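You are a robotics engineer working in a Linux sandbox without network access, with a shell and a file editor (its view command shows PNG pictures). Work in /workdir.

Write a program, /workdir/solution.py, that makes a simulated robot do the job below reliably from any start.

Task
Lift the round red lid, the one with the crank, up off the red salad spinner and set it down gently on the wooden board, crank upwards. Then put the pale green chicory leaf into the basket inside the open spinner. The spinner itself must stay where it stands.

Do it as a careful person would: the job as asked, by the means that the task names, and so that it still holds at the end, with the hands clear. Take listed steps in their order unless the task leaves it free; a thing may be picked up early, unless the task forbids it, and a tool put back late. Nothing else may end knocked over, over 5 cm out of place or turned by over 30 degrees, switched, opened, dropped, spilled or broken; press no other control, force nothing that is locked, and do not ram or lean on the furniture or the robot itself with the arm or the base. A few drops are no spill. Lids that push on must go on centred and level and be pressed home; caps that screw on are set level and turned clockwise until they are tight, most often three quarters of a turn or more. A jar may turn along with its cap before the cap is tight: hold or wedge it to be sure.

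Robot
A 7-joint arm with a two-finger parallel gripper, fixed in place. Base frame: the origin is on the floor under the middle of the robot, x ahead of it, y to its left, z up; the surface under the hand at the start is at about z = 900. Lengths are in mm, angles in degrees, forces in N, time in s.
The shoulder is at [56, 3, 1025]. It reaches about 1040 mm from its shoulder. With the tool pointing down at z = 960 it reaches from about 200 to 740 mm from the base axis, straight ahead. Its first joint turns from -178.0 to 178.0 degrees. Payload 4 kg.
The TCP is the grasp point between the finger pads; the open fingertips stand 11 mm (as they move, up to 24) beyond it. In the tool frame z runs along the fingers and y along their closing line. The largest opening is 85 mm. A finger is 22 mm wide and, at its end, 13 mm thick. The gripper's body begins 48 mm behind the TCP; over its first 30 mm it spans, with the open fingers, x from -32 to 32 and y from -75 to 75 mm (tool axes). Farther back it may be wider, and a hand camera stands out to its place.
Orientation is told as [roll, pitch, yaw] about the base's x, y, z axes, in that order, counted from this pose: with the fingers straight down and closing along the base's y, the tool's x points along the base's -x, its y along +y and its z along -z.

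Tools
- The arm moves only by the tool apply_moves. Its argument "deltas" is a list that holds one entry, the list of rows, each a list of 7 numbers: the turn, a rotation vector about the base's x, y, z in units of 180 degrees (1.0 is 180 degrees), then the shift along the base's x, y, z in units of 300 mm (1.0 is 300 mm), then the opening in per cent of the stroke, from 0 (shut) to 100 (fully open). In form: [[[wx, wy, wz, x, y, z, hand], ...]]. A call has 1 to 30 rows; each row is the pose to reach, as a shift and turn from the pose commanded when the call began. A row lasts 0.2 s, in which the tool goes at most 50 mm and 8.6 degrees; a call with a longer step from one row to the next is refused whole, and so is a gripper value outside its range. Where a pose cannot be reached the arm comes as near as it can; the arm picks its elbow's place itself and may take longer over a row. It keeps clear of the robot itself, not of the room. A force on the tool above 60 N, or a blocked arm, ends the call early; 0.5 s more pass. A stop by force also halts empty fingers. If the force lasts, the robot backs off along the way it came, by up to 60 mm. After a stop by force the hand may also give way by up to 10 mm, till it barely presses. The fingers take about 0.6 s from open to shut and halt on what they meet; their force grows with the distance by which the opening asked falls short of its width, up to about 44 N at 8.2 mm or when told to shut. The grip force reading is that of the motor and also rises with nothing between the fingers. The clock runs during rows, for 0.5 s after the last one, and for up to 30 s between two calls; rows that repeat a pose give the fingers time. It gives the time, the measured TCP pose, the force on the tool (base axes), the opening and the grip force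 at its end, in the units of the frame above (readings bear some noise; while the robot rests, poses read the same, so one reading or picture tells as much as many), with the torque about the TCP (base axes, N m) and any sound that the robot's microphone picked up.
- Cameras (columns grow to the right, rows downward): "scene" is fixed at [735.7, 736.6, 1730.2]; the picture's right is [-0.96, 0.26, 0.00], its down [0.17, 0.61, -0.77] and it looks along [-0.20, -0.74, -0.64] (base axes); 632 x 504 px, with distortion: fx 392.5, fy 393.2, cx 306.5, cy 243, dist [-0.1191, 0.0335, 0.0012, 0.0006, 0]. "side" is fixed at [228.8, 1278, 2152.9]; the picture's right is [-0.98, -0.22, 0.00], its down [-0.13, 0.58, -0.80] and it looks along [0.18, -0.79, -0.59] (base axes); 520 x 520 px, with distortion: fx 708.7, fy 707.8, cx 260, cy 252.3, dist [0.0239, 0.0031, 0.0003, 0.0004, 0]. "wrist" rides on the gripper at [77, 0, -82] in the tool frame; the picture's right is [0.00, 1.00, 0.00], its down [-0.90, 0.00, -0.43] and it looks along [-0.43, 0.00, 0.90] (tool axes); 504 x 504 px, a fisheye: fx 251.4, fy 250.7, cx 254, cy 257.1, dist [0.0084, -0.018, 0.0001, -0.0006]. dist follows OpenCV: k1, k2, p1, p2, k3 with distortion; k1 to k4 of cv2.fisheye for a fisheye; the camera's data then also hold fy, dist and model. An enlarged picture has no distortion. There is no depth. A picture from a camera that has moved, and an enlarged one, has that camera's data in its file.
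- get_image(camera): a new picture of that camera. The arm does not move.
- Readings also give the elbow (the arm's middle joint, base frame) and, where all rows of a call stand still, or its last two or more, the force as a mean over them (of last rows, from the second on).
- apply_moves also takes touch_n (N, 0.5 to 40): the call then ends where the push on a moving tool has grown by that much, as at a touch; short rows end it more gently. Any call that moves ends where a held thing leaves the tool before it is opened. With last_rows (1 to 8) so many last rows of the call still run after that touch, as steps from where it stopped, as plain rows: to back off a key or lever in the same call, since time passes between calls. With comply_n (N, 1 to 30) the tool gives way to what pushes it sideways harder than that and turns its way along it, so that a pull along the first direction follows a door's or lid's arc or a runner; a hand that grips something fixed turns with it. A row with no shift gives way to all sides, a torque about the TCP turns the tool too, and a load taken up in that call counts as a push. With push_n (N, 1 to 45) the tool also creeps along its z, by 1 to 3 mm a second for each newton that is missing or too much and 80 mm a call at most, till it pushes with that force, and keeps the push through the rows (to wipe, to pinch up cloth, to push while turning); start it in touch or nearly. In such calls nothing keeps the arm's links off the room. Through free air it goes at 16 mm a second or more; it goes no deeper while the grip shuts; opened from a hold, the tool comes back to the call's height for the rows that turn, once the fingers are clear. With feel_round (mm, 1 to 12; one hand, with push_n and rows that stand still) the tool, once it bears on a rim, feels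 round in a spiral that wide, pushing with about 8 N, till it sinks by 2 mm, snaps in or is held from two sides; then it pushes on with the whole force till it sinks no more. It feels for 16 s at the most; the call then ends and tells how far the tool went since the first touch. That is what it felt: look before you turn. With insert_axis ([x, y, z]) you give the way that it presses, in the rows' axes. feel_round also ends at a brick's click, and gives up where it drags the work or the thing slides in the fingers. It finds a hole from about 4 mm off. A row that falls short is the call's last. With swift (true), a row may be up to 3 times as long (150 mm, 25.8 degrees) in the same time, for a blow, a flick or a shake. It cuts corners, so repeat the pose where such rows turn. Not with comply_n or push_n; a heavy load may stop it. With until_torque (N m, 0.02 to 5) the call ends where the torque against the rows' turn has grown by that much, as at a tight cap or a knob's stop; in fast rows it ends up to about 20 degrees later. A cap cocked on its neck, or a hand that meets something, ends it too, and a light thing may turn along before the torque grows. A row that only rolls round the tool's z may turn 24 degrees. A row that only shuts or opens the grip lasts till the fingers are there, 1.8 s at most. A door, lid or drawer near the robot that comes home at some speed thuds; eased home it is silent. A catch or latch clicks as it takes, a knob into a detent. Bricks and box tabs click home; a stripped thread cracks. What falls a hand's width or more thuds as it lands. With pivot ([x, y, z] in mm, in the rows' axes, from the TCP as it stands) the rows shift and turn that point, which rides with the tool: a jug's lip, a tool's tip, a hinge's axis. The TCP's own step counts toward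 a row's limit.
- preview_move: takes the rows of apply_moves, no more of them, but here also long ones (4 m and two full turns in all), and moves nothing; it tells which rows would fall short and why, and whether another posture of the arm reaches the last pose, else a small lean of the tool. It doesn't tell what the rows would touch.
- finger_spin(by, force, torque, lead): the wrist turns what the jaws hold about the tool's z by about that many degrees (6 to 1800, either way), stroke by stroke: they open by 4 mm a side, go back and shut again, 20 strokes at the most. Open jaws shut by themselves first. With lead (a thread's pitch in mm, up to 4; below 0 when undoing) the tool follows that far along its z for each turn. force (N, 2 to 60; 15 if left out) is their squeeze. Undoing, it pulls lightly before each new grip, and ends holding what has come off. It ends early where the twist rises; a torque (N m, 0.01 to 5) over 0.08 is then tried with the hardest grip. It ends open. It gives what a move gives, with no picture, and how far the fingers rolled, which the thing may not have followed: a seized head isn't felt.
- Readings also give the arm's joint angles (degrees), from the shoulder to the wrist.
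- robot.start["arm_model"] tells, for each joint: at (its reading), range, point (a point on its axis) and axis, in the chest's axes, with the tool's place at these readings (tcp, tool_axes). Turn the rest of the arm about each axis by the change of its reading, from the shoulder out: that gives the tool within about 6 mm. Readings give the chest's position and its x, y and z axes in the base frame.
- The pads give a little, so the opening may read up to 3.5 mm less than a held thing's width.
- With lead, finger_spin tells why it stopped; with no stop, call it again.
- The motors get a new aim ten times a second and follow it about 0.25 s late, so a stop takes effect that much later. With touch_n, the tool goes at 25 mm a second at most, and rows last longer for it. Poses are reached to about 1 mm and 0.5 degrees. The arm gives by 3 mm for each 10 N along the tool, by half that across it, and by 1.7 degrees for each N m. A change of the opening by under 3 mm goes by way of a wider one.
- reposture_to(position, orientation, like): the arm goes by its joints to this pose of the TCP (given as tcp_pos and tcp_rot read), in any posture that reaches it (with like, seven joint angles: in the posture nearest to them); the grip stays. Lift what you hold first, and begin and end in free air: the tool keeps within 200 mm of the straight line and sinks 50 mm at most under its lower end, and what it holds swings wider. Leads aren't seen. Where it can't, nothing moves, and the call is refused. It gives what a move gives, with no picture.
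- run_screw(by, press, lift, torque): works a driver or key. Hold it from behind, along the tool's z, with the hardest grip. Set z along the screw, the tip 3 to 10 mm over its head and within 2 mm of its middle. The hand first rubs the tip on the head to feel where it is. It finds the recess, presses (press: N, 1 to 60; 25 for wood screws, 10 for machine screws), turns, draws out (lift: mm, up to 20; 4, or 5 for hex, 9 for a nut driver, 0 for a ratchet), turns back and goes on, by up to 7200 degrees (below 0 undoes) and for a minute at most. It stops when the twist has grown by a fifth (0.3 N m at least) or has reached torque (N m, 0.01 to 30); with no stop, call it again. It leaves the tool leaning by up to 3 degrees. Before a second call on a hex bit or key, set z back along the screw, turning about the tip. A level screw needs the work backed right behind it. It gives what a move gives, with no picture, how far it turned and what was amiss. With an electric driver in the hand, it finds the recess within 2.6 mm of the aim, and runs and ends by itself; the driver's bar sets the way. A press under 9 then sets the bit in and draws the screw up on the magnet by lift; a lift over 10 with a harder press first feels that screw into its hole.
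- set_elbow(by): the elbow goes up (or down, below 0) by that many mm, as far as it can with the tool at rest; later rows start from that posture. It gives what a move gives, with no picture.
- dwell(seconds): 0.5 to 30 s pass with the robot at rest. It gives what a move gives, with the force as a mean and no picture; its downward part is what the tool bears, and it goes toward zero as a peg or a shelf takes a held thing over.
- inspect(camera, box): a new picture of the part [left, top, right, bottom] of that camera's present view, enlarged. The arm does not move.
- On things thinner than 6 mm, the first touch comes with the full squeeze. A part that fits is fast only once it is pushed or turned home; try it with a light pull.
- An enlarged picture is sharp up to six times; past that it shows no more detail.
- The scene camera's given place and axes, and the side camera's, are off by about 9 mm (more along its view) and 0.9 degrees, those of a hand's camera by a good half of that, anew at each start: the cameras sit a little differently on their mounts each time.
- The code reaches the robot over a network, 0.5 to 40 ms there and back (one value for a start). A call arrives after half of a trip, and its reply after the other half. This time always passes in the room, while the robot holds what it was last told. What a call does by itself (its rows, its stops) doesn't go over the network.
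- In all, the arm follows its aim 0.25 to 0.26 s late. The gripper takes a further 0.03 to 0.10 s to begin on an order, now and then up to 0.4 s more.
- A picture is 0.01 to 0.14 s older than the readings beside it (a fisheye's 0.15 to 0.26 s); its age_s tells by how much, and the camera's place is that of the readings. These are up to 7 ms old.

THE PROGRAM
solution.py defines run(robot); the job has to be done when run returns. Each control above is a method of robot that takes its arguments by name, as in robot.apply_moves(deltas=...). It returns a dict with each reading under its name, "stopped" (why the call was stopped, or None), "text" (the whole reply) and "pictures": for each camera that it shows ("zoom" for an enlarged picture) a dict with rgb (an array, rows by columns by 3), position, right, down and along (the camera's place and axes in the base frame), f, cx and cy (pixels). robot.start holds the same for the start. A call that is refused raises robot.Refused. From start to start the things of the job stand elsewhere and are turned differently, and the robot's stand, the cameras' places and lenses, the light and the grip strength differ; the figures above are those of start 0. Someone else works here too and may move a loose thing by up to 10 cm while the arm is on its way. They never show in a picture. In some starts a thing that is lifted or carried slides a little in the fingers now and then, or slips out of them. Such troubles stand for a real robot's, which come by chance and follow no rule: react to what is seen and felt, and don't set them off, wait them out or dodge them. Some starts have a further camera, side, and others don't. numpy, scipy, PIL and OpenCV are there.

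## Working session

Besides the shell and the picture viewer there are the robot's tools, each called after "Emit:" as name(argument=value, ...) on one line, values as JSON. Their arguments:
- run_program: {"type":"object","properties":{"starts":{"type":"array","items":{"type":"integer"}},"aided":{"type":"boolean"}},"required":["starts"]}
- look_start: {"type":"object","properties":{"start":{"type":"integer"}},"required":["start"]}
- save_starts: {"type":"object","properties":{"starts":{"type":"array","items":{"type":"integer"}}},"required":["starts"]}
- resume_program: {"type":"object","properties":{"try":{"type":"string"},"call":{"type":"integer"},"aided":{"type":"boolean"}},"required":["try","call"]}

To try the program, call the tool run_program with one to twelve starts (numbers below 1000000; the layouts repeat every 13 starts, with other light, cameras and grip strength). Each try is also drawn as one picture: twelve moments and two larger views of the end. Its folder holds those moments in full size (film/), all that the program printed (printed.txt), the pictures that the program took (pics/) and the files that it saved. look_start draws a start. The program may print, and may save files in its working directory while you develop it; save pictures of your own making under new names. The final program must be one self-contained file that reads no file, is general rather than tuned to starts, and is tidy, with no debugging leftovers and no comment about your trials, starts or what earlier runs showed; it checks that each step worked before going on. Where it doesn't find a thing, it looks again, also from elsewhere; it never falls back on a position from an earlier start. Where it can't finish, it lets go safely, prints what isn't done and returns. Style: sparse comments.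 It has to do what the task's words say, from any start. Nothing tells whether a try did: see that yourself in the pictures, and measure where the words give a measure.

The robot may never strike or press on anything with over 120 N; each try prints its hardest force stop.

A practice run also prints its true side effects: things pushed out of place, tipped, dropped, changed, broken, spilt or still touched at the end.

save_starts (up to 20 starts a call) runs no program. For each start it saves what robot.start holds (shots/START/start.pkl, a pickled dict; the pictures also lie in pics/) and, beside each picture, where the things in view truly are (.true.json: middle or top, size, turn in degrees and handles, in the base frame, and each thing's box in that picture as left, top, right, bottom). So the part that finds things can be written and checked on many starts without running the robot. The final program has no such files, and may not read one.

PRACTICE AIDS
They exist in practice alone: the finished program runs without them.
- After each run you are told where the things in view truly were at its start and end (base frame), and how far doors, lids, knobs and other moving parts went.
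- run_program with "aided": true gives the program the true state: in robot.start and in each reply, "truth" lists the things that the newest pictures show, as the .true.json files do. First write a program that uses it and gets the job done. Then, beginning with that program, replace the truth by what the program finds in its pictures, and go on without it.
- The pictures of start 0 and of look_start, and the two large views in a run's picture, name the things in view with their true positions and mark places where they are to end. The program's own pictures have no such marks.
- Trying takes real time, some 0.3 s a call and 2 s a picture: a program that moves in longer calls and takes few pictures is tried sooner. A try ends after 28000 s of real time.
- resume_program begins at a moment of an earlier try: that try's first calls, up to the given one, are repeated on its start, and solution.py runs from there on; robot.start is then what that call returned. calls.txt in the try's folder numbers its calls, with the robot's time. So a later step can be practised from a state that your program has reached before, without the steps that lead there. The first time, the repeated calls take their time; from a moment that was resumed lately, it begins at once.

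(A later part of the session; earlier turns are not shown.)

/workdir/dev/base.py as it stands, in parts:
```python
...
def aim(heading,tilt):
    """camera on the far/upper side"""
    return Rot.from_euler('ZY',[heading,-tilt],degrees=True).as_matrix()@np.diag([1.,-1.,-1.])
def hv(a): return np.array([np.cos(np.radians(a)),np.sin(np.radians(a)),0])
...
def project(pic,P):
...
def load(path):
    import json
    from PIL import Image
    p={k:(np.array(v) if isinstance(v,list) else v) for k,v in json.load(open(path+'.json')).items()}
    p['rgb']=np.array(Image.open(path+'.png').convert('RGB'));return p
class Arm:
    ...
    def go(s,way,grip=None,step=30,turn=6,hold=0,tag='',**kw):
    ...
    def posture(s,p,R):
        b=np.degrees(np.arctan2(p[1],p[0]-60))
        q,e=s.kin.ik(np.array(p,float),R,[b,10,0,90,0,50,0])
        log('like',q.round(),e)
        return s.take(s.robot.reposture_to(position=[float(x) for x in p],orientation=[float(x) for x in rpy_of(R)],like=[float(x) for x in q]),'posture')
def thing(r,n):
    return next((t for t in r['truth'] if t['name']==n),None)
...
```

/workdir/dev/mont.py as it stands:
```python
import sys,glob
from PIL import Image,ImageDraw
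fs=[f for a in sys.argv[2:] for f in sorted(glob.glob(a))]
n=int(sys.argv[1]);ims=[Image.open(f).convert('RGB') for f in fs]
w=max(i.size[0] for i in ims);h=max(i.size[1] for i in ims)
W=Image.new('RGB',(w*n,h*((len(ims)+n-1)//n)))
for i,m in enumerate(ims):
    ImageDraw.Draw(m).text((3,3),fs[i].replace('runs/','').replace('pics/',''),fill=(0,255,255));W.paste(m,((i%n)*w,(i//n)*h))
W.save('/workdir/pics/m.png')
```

Emit:
run_program(starts=[5,8,9], aided=true)

```text
start 5: the program ran to its end; ended at 121 s after 76 calls; force stops 0; side effects: none; picture: runs/019_start5/film.png
truly, at the start (base frame, mm): spinner lid middle [740.0, -264.0, 1183.0], turned -141.0 degrees; board top [632.0, 201.0, 922.0], turned -135.0 degrees; chicory leaf middle [431.0, 63.0, 907.0], turned -135.0 degrees; flat slicer frame middle [343.0, -168.0, 917.0], turned -94.0 degrees; spiral slicer frame middle [499.0, -164.0, 980.0], turned -90.0 degrees; slicer crank middle [494.0, -234.0, 1004.0], turned to 0.0 degrees (shut 0.0, open 360.0); slicer carriage middle [494.0, -235.0, 951.0], slid to 0.0 (shut 0.0, open 95.0); left stacking bar middle [214.0, -319.0, 988.0], turned to -0.0 degrees (shut 0.0, open 175.0); black tamper middle [162.0, -311.0, 1055.0], turned -135.0 degrees; narrow plating ring middle [132.0, -255.0, 929.0], turned -135.0 degrees; shallow pull-out bin middle [444.0, -41.0, 748.0], slid to 0.0 (shut 0.0, open 220.0); wooden board middle [632.0, 201.0, 911.0], turned -135.0 degrees; deep pull-out bin middle [534.0, 48.0, 736.0], slid to 0.0 (shut 0.0, open 220.0); red nozzle case middle [149.0, -357.0, 943.0], turned -135.0 degrees; steel pudding mould middle [81.0, -296.0, 935.0], turned -135.0 degrees; piping nozzle middle [81.0,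 -296.0, 929.0], turned -135.0 degrees
truly, at the end (base frame, mm): spinner lid middle [740.0, -264.0, 1183.0], turned -141.0 degrees; board top [632.0, 201.0, 922.0], turned -135.0 degrees; chicory leaf middle [431.0, 62.0, 906.0], turned -132.0 degrees; spiral slicer frame middle [499.0, -164.0, 980.0], turned -90.0 degrees; wooden board middle [632.0, 201.0, 911.0], turned -135.0 degrees; flat slicer frame middle [343.0, -168.0, 917.0], turned -94.0 degrees; slicer crank middle [494.0, -234.0, 1004.0], turned to 0.0 degrees (shut 0.0, open 360.0); shallow pull-out bin middle [444.0, -41.0, 748.0], slid to 0.0 (shut 0.0, open 220.0); slicer carriage middle [494.0, -235.0, 951.0], slid to 0.0 (shut 0.0, open 95.0); deep pull-out bin middle [534.0, 48.0, 736.0], slid to 0.0 (shut 0.0, open 220.0); handled box grater middle [820.0, -82.0, 1003.0], turned 153.0 degrees
truly, parts that move: slicer crank turns from 0 (shut) to 360 (open) degrees: 0 at the start, 0 to 0 on the way, 0 at the end; slicer carriage slides from 0 (shut) to 95 (open) mm: 0 at the start, 0 to 0 on the way, 0 at the end; left stacking bar turns from 0 (shut) to 175 (open) degrees: -0 at the start, -0 to -0 on the way, -0 at the end; shallow pull-out bin slides from 0 (shut) to 220 (open) mm: 0 at the start, 0 to 0 on the way, 0 at the end; deep pull-out bin slides from 0 (shut) to 220 (open) mm: 0 at the start, 0 to 0 on the way, 0 at the end
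sq 9 z 923.0 F 25.8 gap 39.8 ([4.7, -0.3, 16.0], 1, -135.0)
sq 2 z 923.3 F 5.4 gap 39.5 ([5.9, -0.0, 16.3], 3, -135.0)
leaf lies [431.0, 62.0, 906.0] 24

start 8: the program ran to its end; ended at 33 s after 23 calls; force stops 0; side effects: none; picture: runs/019_start8/film.png
truly, at the start (base frame, mm): spinner lid middle [705.0, -299.0, 1183.0], turned -141.0 degrees; board top [597.0, 166.0, 922.0], turned -135.0 degrees; chicory leaf middle [395.0, 28.0, 907.0], turned -135.0 degrees; spiral slicer frame middle [463.0, -200.0, 980.0], turned -90.0 degrees; slicer crank middle [458.0, -269.0, 1004.0], turned to 0.0 degrees (shut 0.0, open 360.0); slicer carriage middle [458.0, -271.0, 951.0], slid to 0.0 (shut 0.0, open 95.0); flat slicer frame middle [307.0, -204.0, 917.0], turned -94.0 degrees; handled box grater middle [785.0, -117.0, 1003.0], turned 153.0 degrees; salad spinner middle [706.0, -298.0, 1031.0], turned -135.0 degrees; wooden board middle [597.0, 166.0, 911.0], turned -135.0 degrees; worn spatula middle [830.0, -105.0, 995.0], turned -28.0 degrees; spinner crank middle [799.0, -269.0, 1263.0], turned to -0.0 degrees (shut 0.0, open 360.0); black scoop middle [798.0, -56.0, 980.0], turned -24.0 degrees; shallow pull-out bin middle [409.0, -76.0, 748.0], slid to 0.0 (shut 0.0, open 220.0); deep pull-out bin middle [498.0, 12.0, 736.0], slid to 0.0 (shut 0.0, open 220.0); cream spatula middle [863.0, -115.0, 961.0], turned -26.0 degrees
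truly, at the end (base frame, mm): spinner lid middle [705.0, -299.0, 1183.0], turned -141.0 degrees; board top [597.0, 166.0, 922.0], turned -135.0 degrees; chicory leaf middle [385.0, 29.0, 906.0], turned -128.0 degrees; spiral slicer frame middle [463.0, -200.0, 980.0], turned -90.0 degrees; wooden board middle [597.0, 166.0, 911.0], turned -135.0 degrees; flat slicer frame middle [307.0, -204.0, 917.0], turned -94.0 degrees; slicer crank middle [458.0, -269.0, 1004.0], turned to 0.0 degrees (shut 0.0, open 360.0); shallow pull-out bin middle [409.0, -76.0, 748.0], slid to 0.0 (shut 0.0, open 220.0); slicer carriage middle [458.0, -271.0, 951.0], slid to 0.0 (shut 0.0, open 95.0); deep pull-out bin middle [498.0, 12.0, 736.0], slid to 0.0 (shut 0.0, open 220.0); handled box grater middle [785.0, -117.0, 1003.0], turned 153.0 degrees; left stacking bar middle [178.0, -354.0, 988.0], turned to -0.0 degrees (shut 0.0, open 175.0)
truly, parts that move: slicer crank turns from 0 (shut) to 360 (open) degrees: 0 at the start, 0 to 0 on the way, 0 at the end; slicer carriage slides from 0 (shut) to 95 (open) mm: 0 at the start, 0 to 0 on the way, 0 at the end; spinner crank turns from 0 (shut) to 360 (open) degrees: -0 at the start, -0 to -0 on the way, -0 at the end; shallow pull-out bin slides from 0 (shut) to 220 (open) mm: 0 at the start, 0 to 0 on the way, 0 at the end; deep pull-out bin slides from 0 (shut) to 220 (open) mm: 0 at the start, 0 to 0 on the way, 0 at the end; left stacking bar turns from 0 (shut) to 175 (open) degrees: -0 at the start, -0 to -0 on the way, -0 at the end
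sq 9 z 923.1 F 35.1 gap 39.0 ([5.2, -0.6, 16.1], 12, -136.0)
   8 ([11.7, 6.0, 120.0], 27, -128.0) gap 33.9 0.3 stopped in row 5: the held thing left th LOST
leaf lies [385.0, 29.0, 906.0] 27

start 9: the program ran to its end; ended at 44 s after 22 calls; force stops 0; side effects: none; picture: runs/019_start9/film.png
truly, at the start (base frame, mm): spinner lid middle [740.0, -264.0, 1183.0], turned -141.0 degrees; board top [632.0, 201.0, 922.0], turned -135.0 degrees; chicory leaf middle [431.0, 63.0, 907.0], turned -135.0 degrees; flat slicer frame middle [343.0, -168.0, 917.0], turned -94.0 degrees; spiral slicer frame middle [499.0, -164.0, 980.0], turned -90.0 degrees; slicer crank middle [494.0, -234.0, 1004.0], turned to 0.0 degrees (shut 0.0, open 360.0); slicer carriage middle [494.0, -235.0, 951.0], slid to 0.0 (shut 0.0, open 95.0); left stacking bar middle [214.0, -319.0, 988.0], turned to -0.0 degrees (shut 0.0, open 175.0); black tamper middle [162.0, -311.0, 1055.0], turned -135.0 degrees; narrow plating ring middle [132.0, -255.0, 929.0], turned -135.0 degrees; shallow pull-out bin middle [444.0, -41.0, 748.0], slid to 0.0 (shut 0.0, open 220.0); wooden board middle [632.0, 201.0, 911.0], turned -135.0 degrees; deep pull-out bin middle [534.0, 48.0, 736.0], slid to 0.0 (shut 0.0, open 220.0); red nozzle case middle [149.0, -357.0, 943.0], turned -135.0 degrees; steel pudding mould middle [81.0, -296.0, 935.0], turned -135.0 degrees; piping nozzle middle [81.0, -296.0, 929.0], turned -135.0 degrees
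truly, at the end (base frame, mm): spinner lid middle [740.0, -264.0, 1183.0], turned -141.0 degrees; board top [632.0, 201.0, 922.0], turned -135.0 degrees; chicory leaf middle [420.0, 69.0, 906.0], turned -121.0 degrees; spiral slicer frame middle [499.0, -164.0, 980.0], turned -90.0 degrees; wooden board middle [632.0, 201.0, 911.0], turned -135.0 degrees; flat slicer frame middle [343.0, -168.0, 917.0], turned -94.0 degrees; slicer crank middle [494.0, -234.0, 1004.0], turned to 0.0 degrees (shut 0.0, open 360.0); shallow pull-out bin middle [444.0, -41.0, 748.0], slid to 0.0 (shut 0.0, open 220.0); slicer carriage middle [494.0, -235.0, 951.0], slid to 0.0 (shut 0.0, open 95.0); deep pull-out bin middle [534.0, 48.0, 736.0], slid to 0.0 (shut 0.0, open 220.0); handled box grater middle [820.0, -82.0, 1003.0], turned 153.0 degrees; left stacking bar middle [214.0, -319.0, 988.0], turned to -0.0 degrees (shut 0.0, open 175.0)
truly, parts that move: slicer crank turns from 0 (shut) to 360 (open) degrees: 0 at the start, 0 to 0 on the way, 0 at the end; slicer carriage slides from 0 (shut) to 95 (open) mm: 0 at the start, 0 to 0 on the way, 0 at the end; left stacking bar turns from 0 (shut) to 175 (open) degrees: -0 at the start, -0 to -0 on the way, -0 at the end; shallow pull-out bin slides from 0 (shut) to 220 (open) mm: 0 at the start, 0 to 0 on the way, 0 at the end; deep pull-out bin slides from 0 (shut) to 220 (open) mm: 0 at the start, 0 to 0 on the way, 0 at the end
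sq 9 z 922.8 F 27.8 gap 39.7 ([4.7, 0.2, 15.8], 1, -135.0)
   6 ([11.1, 11.2, 91.0], 179, -121.0) gap 28.0 0.0 stopped in row 4: the held thing left th LOST
leaf lies [420.0, 69.0, 906.0] 179
```

```bash
cd /workdir; ls pics | head -80; ls runs/019_start9 runs/019_start9/pics runs/019_start9/film; ls runs/015_start9/pics | head -60
```

```text
m.png
m_scene0.png
m_scene1.png
m_scene2.png
runs/019_start9:
calls.txt
film
film.png
log.txt
pics
printed.txt
solution.py

runs/019_start9/film:
00_0s.png
01_16s.png
02_16s.png
03_23s.png
04_23s.png
05_28s.png
06_28s.png
07_34s.png
08_34s.png
09_41s.png
10_41s.png
11_44s.png

runs/019_start9/pics:
000_scene.json
000_scene.png
000_side.json
000_side.png
000_wrist.json
000_wrist.png
004_wrist.json
004_wrist.png
026_wrist.json
026_wrist.png
000_scene.json
000_scene.png
000_side.json
000_side.png
000_wrist.json
000_wrist.png
008_wrist.json
008_wrist.png
009_wrist.json
009_wrist.png
010_wrist.json
010_wrist.png
011_scene.json
011_scene.png
012_side.json
012_side.png
013_wrist.json
013_wrist.png
016_wrist.json
016_wrist.png
018_wrist.json
018_wrist.png
027_scene.json
027_scene.png
029_scene.json
029_scene.png
031_scene.json
031_scene.png
045_wrist.json
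045_wrist.png
046_scene.json
046_scene.png
049_wrist.json
049_wrist.png
054_wrist.json
054_wrist.png
057_wrist.json
057_wrist.png
062_wrist.json
062_wrist.png
073_wrist.json
073_wrist.png
075_wrist.json
075_wrist.png
089_wrist.json
089_wrist.png
093_wrist.json
093_wrist.png
096_wrist.json
096_wrist.png
```

```bash
cd /workdir; python3 dev/mont.py 3 runs/015_start9/pics/049_wrist.png runs/015_start9/pics/057_wrist.png runs/015_start9/pics/062_wrist.png runs/019_start9/pics/026_wrist.png runs/015_start9/pics/073_wrist.png runs/015_start9/pics/096_wrist.png
```

```text
(no output)
```

View /workdir/pics/m.png

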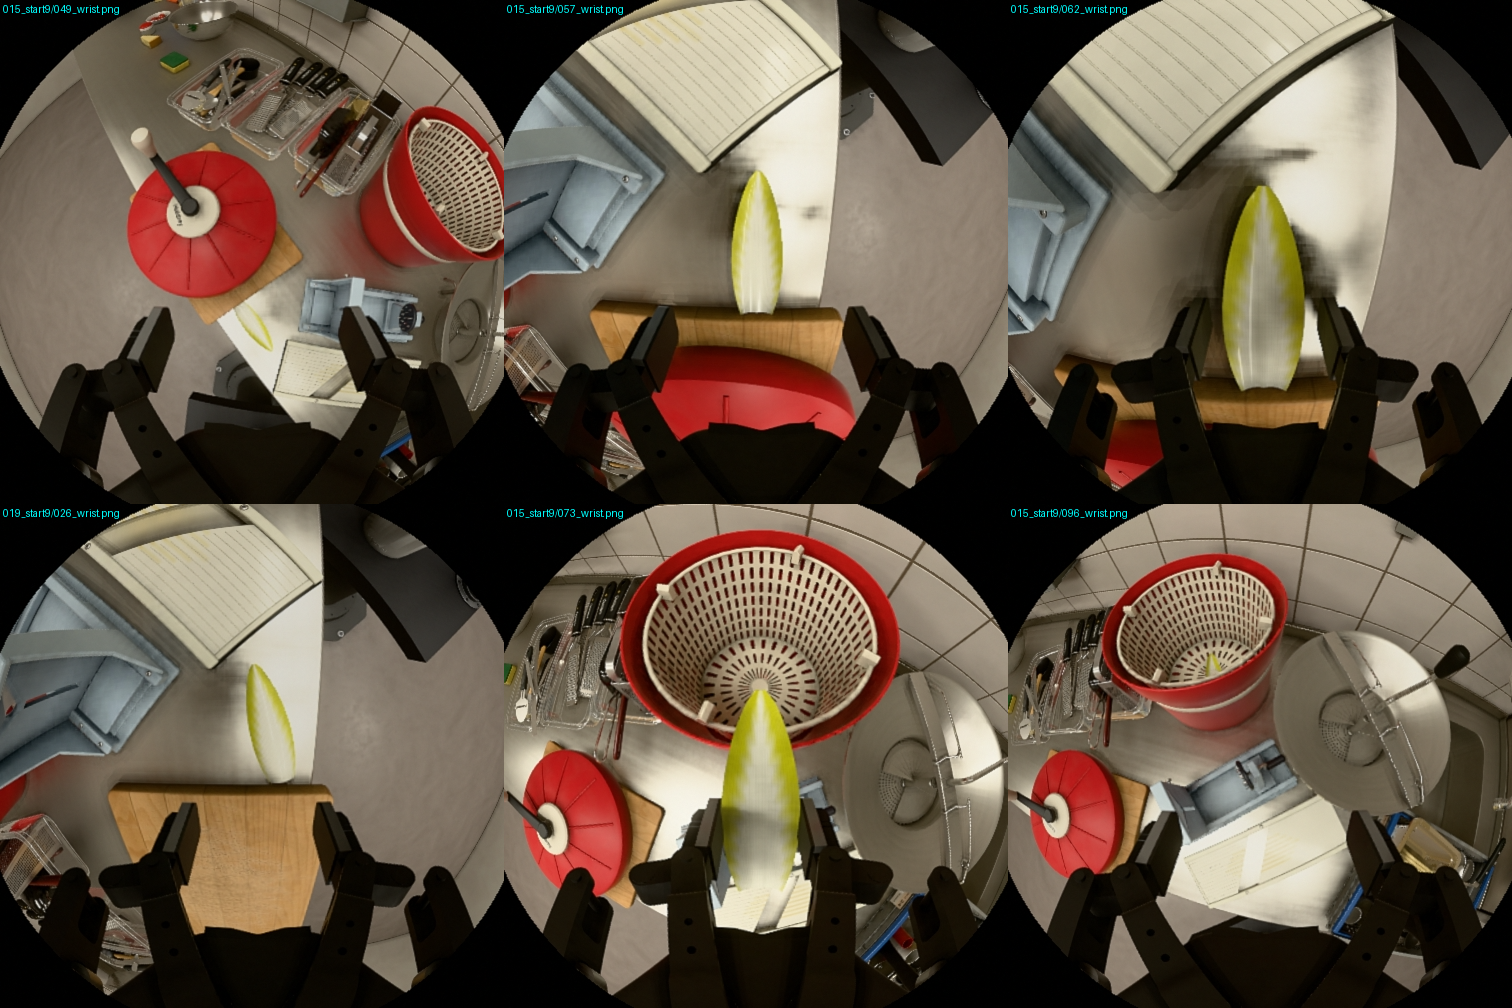

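```bash
cd /workdir; cat > dev/e10.py <<'E'
def zoom(robot,P,half):
    pic=robot.get_image(camera='wrist')['pictures']['wrist']
    u,v=project(pic,P)[0];print(u,v)
    robot.inspect(camera='wrist',box=[int(max(u-half,0)),int(max(v-half,0)),int(min(u+half,503)),int(min(v+half,503))])
def run(robot):
    a=Arm(robot)
    a.go([(a.p+[0,0,60],a.R)])
    L=np.array(thing(robot.start,'chicory leaf')['centre'])
    P=L-150*hv(-45);P[2]=1000
    a.posture(P,aim(-45,40))
    P[2]=865
    a.go([(P,aim(-45,45))],step=10,touch_n=5)
    zoom(robot,L,105)
    P[2]=1100
    a.go([(P,aim(-45,45))])
    P=L-150*hv(45);P[2]=1100
    a.posture(P,aim(45,60))
    P[2]=965
    a.go([(P,aim(45,75))],step=10,touch_n=5)
    zoom(robot,L,60)
E
cat dev/base.py dev/e10.py > solution.py
```

```text
(no output)
```

Emit:
run_program(starts=[5], aided=true)

```text
start 5: the program ran to its end; ended at 32 s after 10 calls; force stops 0; side effects: tool crate is still touched; crate bar near is still touched; pounder is still touched; picture: runs/020_start5/film.png
truly, at the start (base frame, mm): spinner lid middle [740.0, -264.0, 1183.0], turned -141.0 degrees; board top [632.0, 201.0, 922.0], turned -135.0 degrees; chicory leaf middle [431.0, 63.0, 907.0], turned -135.0 degrees; flat slicer frame middle [343.0, -168.0, 917.0], turned -94.0 degrees; spiral slicer frame middle [499.0, -164.0, 980.0], turned -90.0 degrees; slicer crank middle [494.0, -234.0, 1004.0], turned to 0.0 degrees (shut 0.0, open 360.0); slicer carriage middle [494.0, -235.0, 951.0], slid to 0.0 (shut 0.0, open 95.0); left stacking bar middle [214.0, -319.0, 988.0], turned to -0.0 degrees (shut 0.0, open 175.0); black tamper middle [162.0, -311.0, 1055.0], turned -135.0 degrees; narrow plating ring middle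 [132.0, -255.0, 929.0], turned -135.0 degrees; shallow pull-out bin middle [444.0, -41.0, 748.0], slid to 0.0 (shut 0.0, open 220.0); wooden board middle [632.0, 201.0, 911.0], turned -135.0 degrees; deep pull-out bin middle [534.0, 48.0, 736.0], slid to 0.0 (shut 0.0, open 220.0); red nozzle case middle [149.0, -357.0, 943.0], turned -135.0 degrees; steel pudding mould middle [81.0, -296.0, 935.0], turned -135.0 degrees; piping nozzle middle [81.0, -296.0, 929.0], turned -135.0 degrees
truly, at the end (base frame, mm): spinner lid middle [740.0, -264.0, 1183.0], turned -141.0 degrees; board top [632.0, 201.0, 922.0], turned -135.0 degrees; chicory leaf middle [431.0, 63.0, 907.0], turned -135.0 degrees; flat slicer frame middle [343.0, -168.0, 917.0], turned -94.0 degrees; spiral slicer frame middle [499.0, -164.0, 980.0], turned -90.0 degrees; shallow pull-out bin middle [444.0, -41.0, 748.0], slid to 0.0 (shut 0.0, open 220.0); slicer carriage middle [494.0, -235.0, 951.0], slid to 0.0 (shut 0.0, open 95.0); slicer crank middle [494.0, -234.0, 1004.0], turned to 0.0 degrees (shut 0.0, open 360.0); left stacking bar middle [214.0, -319.0, 988.0], turned to -0.0 degrees (shut 0.0, open 175.0); black tamper middle [169.0, -317.0, 1057.0], turned -136.0 degrees; deep pull-out bin middle [534.0, 48.0, 736.0], slid to 0.0 (shut 0.0, open 220.0); steel pudding mould middle [81.0, -296.0, 935.0], turned -135.0 degrees; red nozzle case middle [149.0, -357.0, 943.0], turned -135.0 degrees; white shaker cup middle [101.0, -364.0, 946.0], turned -135.0 degrees; wooden board middle [632.0, 201.0, 911.0], turned -135.0 degrees; bowl scraper middle [150.0, -408.0, 972.0], turned -157.0 degrees
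truly, parts that move: slicer crank turns from 0 (shut) to 360 (open) degrees: 0 at the start, 0 to 0 on the way, 0 at the end; slicer carriage slides from 0 (shut) to 95 (open) mm: 0 at the start, 0 to 0 on the way, 0 at the end; left stacking bar turns from 0 (shut) to 175 (open) degrees: -0 at the start, -0 to -0 on the way, -0 at the end; shallow pull-out bin slides from 0 (shut) to 220 (open) mm: 0 at the start, 0 to 0 on the way, 0 at the end; deep pull-out bin slides from 0 (shut) to 220 (open) mm: 0 at the start, 0 to 0 on the way, 0 at the end
255.71600496712534 57.81169686537223
252.69722769361164 240.57003465488188
```

```bash
cd /workdir; cat runs/020_start5/log.txt | cut -c1-200; ls runs/020_start5/pics; python3 dev/mont.py 2 'runs/020_start5/pics/*zoom*.png'; cat runs/020_start5/pics/*zoom*.json
```

```text
 0.0 [371.9, -36.4, 1129.1] [0.0, 0.0, 0.0] F [-0.2, -0.2, 0.3] [0.01, 0.0, -0.01] gap 85.1 0.1 [-5, 0, 2, 91, 0, 89, -173]  
 1.0 [372.9, -36.3, 1189.5] [0.0, -0.1, 0.0] F [0.8, -0.7, -0.5] [0.03, 0.02, -0.05] gap 85.1 0.1 [-4, 1, 2, 80, 0, 100, -173]  
like [  64.   13.   -5.  117.   39.   74. -133.] 0.2416525259971547
posture 4.7 [324.8, 169.6, 999.9] [-0.2, 40.1, 134.9] F [-0.8, -0.2, 0.4] [-0.01, -0.03, -0.05] gap 85.1 0.0 [63, 13, -6, 117, 39, 74, -133]  
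 10.6 [324.6, 169.2, 865.8] [-0.2, 45.0, 134.8] F [0.9, 0.7, 0.0] [0.01, 0.01, 0.01] gap 85.1 0.0 [69, 33, -3, 126, 50, 58, -159]  
 12.8 [325.0, 167.2, 1097.5] [0.1, 44.7, 135.2] F [-0.1, 0.4, 0.2] [-0.01, 0.0, -0.02] gap 85.1 0.1 [66, 7, -6, 106, 40, 90, -125]  
like [-27.  -3.  45. 129. -49.  89. 134.] 0.16717593310321968
posture 26.4 [324.9, -42.6, 1100.3] [0.2, 59.8, -134.7] F [-0.3, 0.2, 0.2] [0.01, -0.02, 0.05] gap 85.1 0.0 [-24, -3, 47, 129, -49, 89, 134]  
 32.4 [326.3, -43.7, 965.4] [2.1, 74.9, -132.7] F [-0.3, 0.5, -0.2] [-0.02, 0.0, 0.04] gap 85.1 0.0 [-87, 38, -12, 141, -56, 70, 175]  
000_scene.json
000_scene.png
000_side.json
000_side.png
000_wrist.json
000_wrist.png
005_wrist.json
005_wrist.png
006_zoom.json
006_zoom.png
012_wrist.json
012_wrist.png
013_zoom.json
013_zoom.png
{"position": [323.2, 171.7, 978.3], "right": [-0.7067, -0.7075, -0.0044], "down": [-0.6664, 0.6677, -0.3319], "along": [0.2378, -0.2317, -0.9433], "f": 117.5, "cx": 251.8, "cy": 251.8, "age_s": 0.241}{"position": [285.3, -84.5, 1061.4], "right": [0.7109, -0.7032, 0.008], "down": [-0.4519, -0.4654, -0.761], "along": [0.5389, 0.5374, -0.6486], "f": 1003.4, "cx": 260.4, "cy": 326.0, "age_s": 0.22}
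```

View /workdir/pics/m.png

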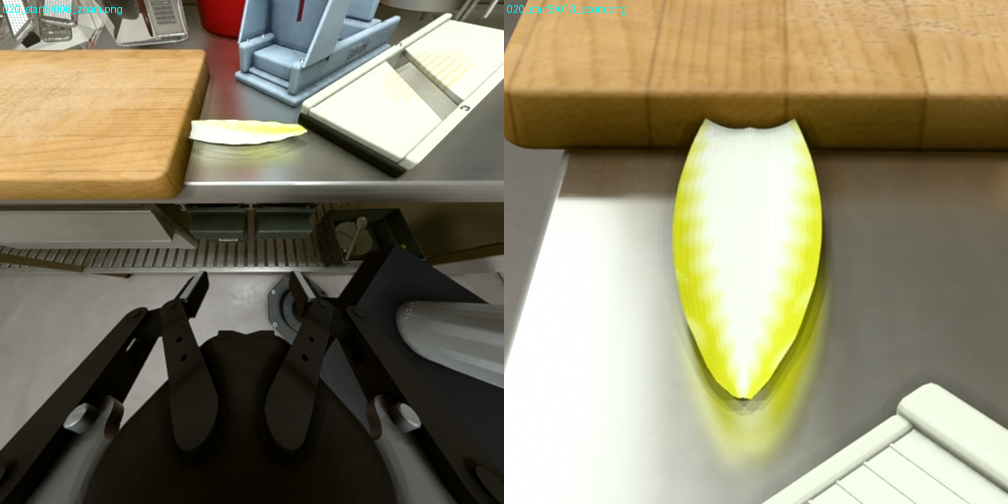

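```bash
cd /workdir; cat > /tmp/p.py <<'E'
import sys;sys.path.insert(0,'dev')
from base import *
from PIL import Image
LEAF = np.array([(-60, 14), (-35, 18.8), (-12, 20.2), (10, 19), (30, 15.2), (45, 10.8), (55, 5), (60, 1.5)])
p=load('runs/020_start5/pics/006_zoom')
L=np.array([431,63,0.]);a=hv(-135);c=hv(-45)
S,Z=np.meshgrid(np.arange(-75,75,.125),np.arange(935,880,-.125))
out=[]
for sgn in (1,0,-1):
    W=np.interp(S,*LEAF.T)*sgn
    P=L+S[...,None]*a+W[...,None]*c+Z[...,None]*UP
    uv=project(p,P).reshape(*S.shape,2).astype('f4')
    im=cv2.remap(p['rgb'],uv[...,0],uv[...,1],cv2.INTER_CUBIC)
    for z in (900,905,910,915):im[int((935-z)*8),::4]=(0,0,255)
    for s in range(-60,61,20):im[::4,int((s+75)*8)]=(0,0,255)
    out.append(im[60:360])
Image.fromarray(np.vstack(out)).save('pics/m.png')
E
python3 /tmp/p.py
```

```text
(no output)
```

View /workdir/pics/m.png

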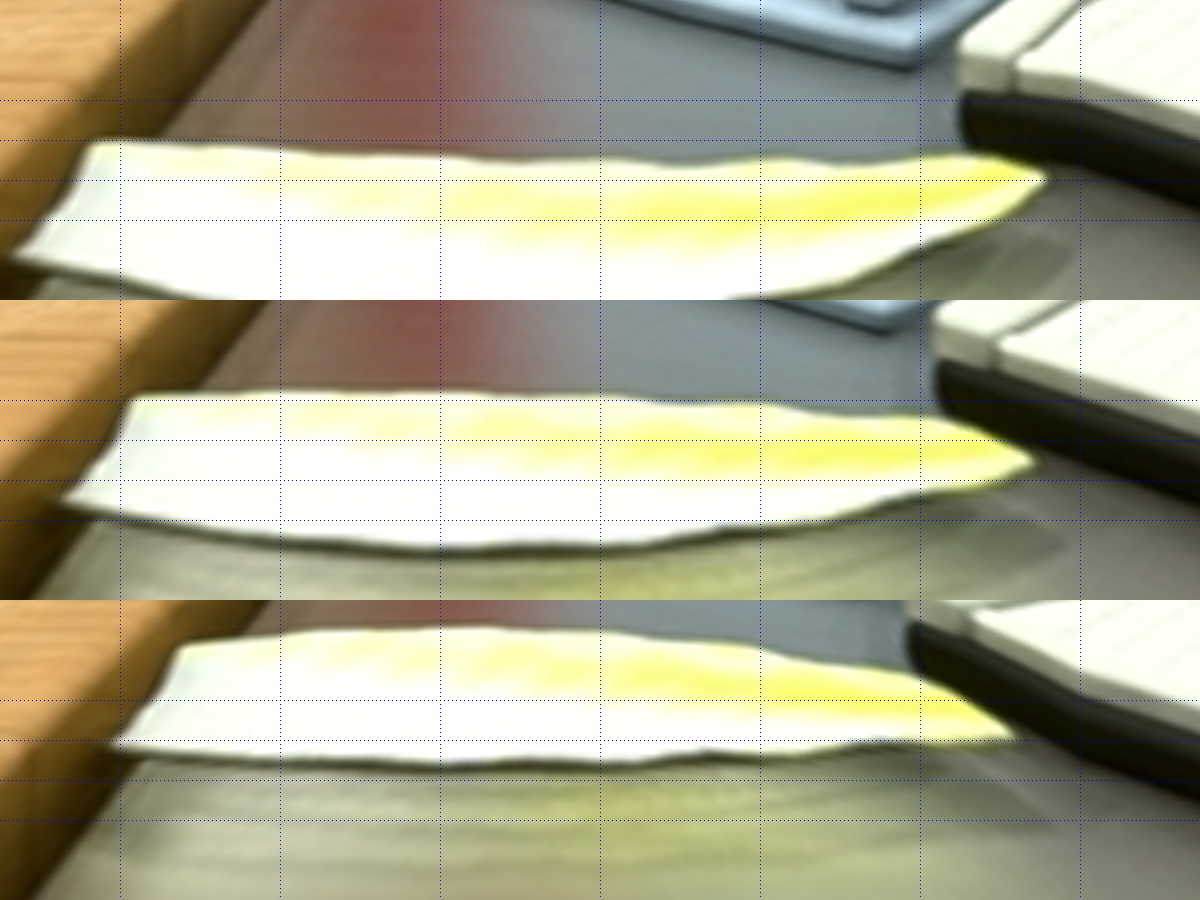

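```bash
cd /workdir; for r in 019_start8 019_start9 018_start10; do sed -n 5,16p runs/$r/log.txt | cut -c1-110; echo; done
```

```text
hand 4.8 [395.0, 27.9, 1107.1] [0.0, 0.0, 45.2] F [0.0, 0.23, -0.06] [0.02, -0.02, -0.01] gap 59.5 0.1 [19, 3,
 6.9 [398.7, 29.9, 935.8] [0.1, 0.1, 44.6] F [0.11, 0.03, -0.24] [0.01, -0.02, -0.02] gap 51.1 0.1 [17, 12, 14
 9.7 [398.3, 32.3, 920.8] [0.0, 0.1, 45.1] F [-0.3, 0.5, -0.5] [0.01, 0.0, 0.0] gap 51.1 0.0 [17, 14, 14, 117,
 10.8 [398.4, 32.1, 922.8] [0.1, 0.1, 45.1] F [-0.36, -0.13, 0.47] [-0.02, -0.01, -0.04] gap 51.1 0.0 [17, 14,
hand 12.3 [398.3, 32.1, 922.8] [0.1, 0.1, 45.1] F [0.13, 0.0, -0.28] [-0.02, -0.02, -0.01] gap 45.1 0.0 [17, 1
hand 13.7 [398.3, 32.1, 922.8] [0.1, 0.1, 45.1] F [0.07, -0.27, -0.21] [0.0, -0.01, -0.03] gap 41.2 0.1 [17, 1
hand 15.2 [398.3, 32.1, 923.1] [0.1, 0.1, 45.1] F [-0.2, 0.0, 0.29] [0.03, 0.04, 0.04] gap 39.0 35.1 [17, 14, 
 16.9 [400.0, 31.3, 1043.5] [-0.2, -0.2, 45.1] F [0.3, -0.3, -0.1] [-0.04, -0.02, -0.01] gap 39.0 35.5 [18, 5,
 18.6 [397.7, 31.6, 943.1] [-0.1, -0.1, 44.6] F [0.3, 0.7, 0.2] [-0.02, 0.01, -0.02] gap 39.0 35.2 [17, 11, 14
 20.2 [397.4, 31.5, 1041.8] [-0.1, 0.0, 45.1] F [-0.1, 0.0, 0.4] [-0.01, -0.02, 0.0] gap 39.0 35.4 [18, 5, 14,
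 21.7 [399.5, 32.1, 942.0] [0.1, 0.1, 45.0] F [-0.7, -0.2, -1.0] [0.02, -0.02, 0.02] gap 39.0 35.4 [17, 12, 14
 23.4 [397.2, 33.5, 1043.5] [0.1, 0.1, 45.1] F [0.7, 0.4, -0.2] [-0.01, 0.0, -0.02] gap 39.0 35.1 [18, 5, 14, 

hand 17.9 [431.0, 63.1, 1107.2] [-0.1, -0.1, 45.2] F [0.08, 0.08, -0.02] [0.01, 0.02, -0.01] gap 59.1 0.2 [26,
 20.0 [435.2, 67.4, 935.9] [0.0, 0.0, 44.7] F [0.02, -0.03, -0.49] [0.02, 0.03, 0.02] gap 51.4 0.1 [24, 17, 18
 22.9 [434.7, 66.8, 920.5] [0.0, 0.0, 44.7] F [0.4, -0.6, 0.0] [0.02, 0.01, 0.05] gap 51.4 0.3 [24, 19, 18, 11
 24.0 [435.1, 65.6, 922.7] [0.0, 0.0, 45.2] F [0.06, 0.03, 0.29] [0.01, -0.02, -0.03] gap 51.4 0.1 [24, 18, 18
 25.1 [433.5, 66.2, 922.7] [0.0, 0.0, 45.2] F [0.12, 0.04, -0.28] [0.03, 0.01, 0.0] gap 51.4 0.0 [24, 18, 18, 
hand 26.6 [433.5, 66.2, 922.7] [0.0, 0.0, 45.2] F [-0.2, 0.11, 0.13] [0.01, -0.03, -0.01] gap 45.3 0.1 [24, 18
hand 28.2 [433.5, 66.2, 922.7] [0.0, 0.0, 45.2] F [0.09, -0.19, 0.03] [0.0, 0.01, 0.03] gap 41.5 0.1 [24, 18, 
hand 29.7 [433.5, 66.2, 922.8] [0.0, 0.0, 45.2] F [0.18, -0.22, 0.37] [0.01, -0.02, -0.04] gap 39.7 27.8 [24, 
 31.4 [434.0, 65.4, 1041.6] [0.0, 0.0, 45.2] F [0.7, -0.3, -0.2] [0.01, 0.04, 0.0] gap 39.7 27.5 [25, 11, 19, 
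 33.0 [433.8, 65.8, 944.0] [0.0, 0.0, 44.8] F [-0.2, -0.1, 0.4] [-0.01, 0.03, 0.0] gap 39.7 27.3 [24, 16, 18, 
 34.5 [434.2, 66.8, 1042.5] [0.0, -0.1, 44.7] F [0.3, 0.4, -1.1] [0.05, -0.01, 0.03] gap 39.7 27.9 [26, 10, 19
 36.0 [434.7, 66.1, 940.2] [0.1, 0.1, 45.3] F [0.7, -0.1, -1.0] [-0.02, -0.02, 0.0] gap 39.7 27.4 [24, 17, 18,

hand 4.7 [395.1, 28.0, 1107.1] [0.0, 0.0, 45.1] F [-0.05, 0.17, -0.18] [0.02, 0.0, -0.02] gap 59.1 0.1 [19, 3,
 6.8 [398.4, 31.1, 935.2] [0.0, 0.0, 45.0] F [0.18, 0.26, -0.71] [-0.01, -0.02, 0.03] gap 51.3 0.1 [17, 12, 14
 9.7 [398.6, 31.9, 920.8] [0.0, 0.0, 45.1] F [-0.5, 0.4, 0.1] [0.0, -0.01, -0.01] gap 51.3 0.1 [17, 14, 14, 11
 10.8 [398.8, 30.8, 922.8] [0.0, 0.0, 45.1] F [-0.06, -0.47, -0.03] [-0.01, 0.0, 0.0] gap 51.3 0.1 [17, 14, 14
 11.9 [397.7, 31.9, 922.8] [0.0, 0.0, 44.6] F [-0.09, -0.54, -0.14] [-0.03, 0.0, 0.0] gap 51.3 0.0 [17, 13, 14
 13.0 [398.6, 31.8, 922.7] [0.0, 0.0, 45.1] F [-0.01, -0.01, 0.19] [0.02, 0.02, -0.01] gap 51.3 0.1 [17, 14, 1
hand 14.5 [398.6, 31.4, 922.8] [0.0, 0.0, 45.1] F [-0.04, 0.06, -0.15] [0.02, -0.01, 0.0] gap 45.2 0.1 [17, 14
hand 16.0 [398.6, 31.4, 922.8] [0.0, 0.0, 45.1] F [-0.25, 0.03, 0.1] [0.02, -0.05, 0.0] gap 41.1 0.0 [17, 14, 
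hand 17.5 [398.6, 31.4, 922.9] [0.0, 0.0, 45.1] F [0.1, -0.18, 0.46] [-0.03, 0.03, 0.03] gap 39.9 23.3 [17, 14
 19.2 [398.7, 31.7, 1042.3] [0.0, 0.0, 45.1] F [0.3, -0.6, 1.0] [0.02, 0.0, 0.01] gap 39.9 24.0 [18, 5, 15, 10
 20.8 [398.7, 31.8, 943.4] [0.0, 0.0, 45.0] F [-0.7, 0.0, -0.3] [-0.01, -0.01, 0.01] gap 39.9 24.7 [17, 12, 14
 22.3 [398.0, 31.5, 1043.4] [0.0, 0.0, 45.1] F [0.3, -0.4, -1.1] [-0.01, 0.02, 0.04] gap 39.9 24.3 [18, 5, 14,
```

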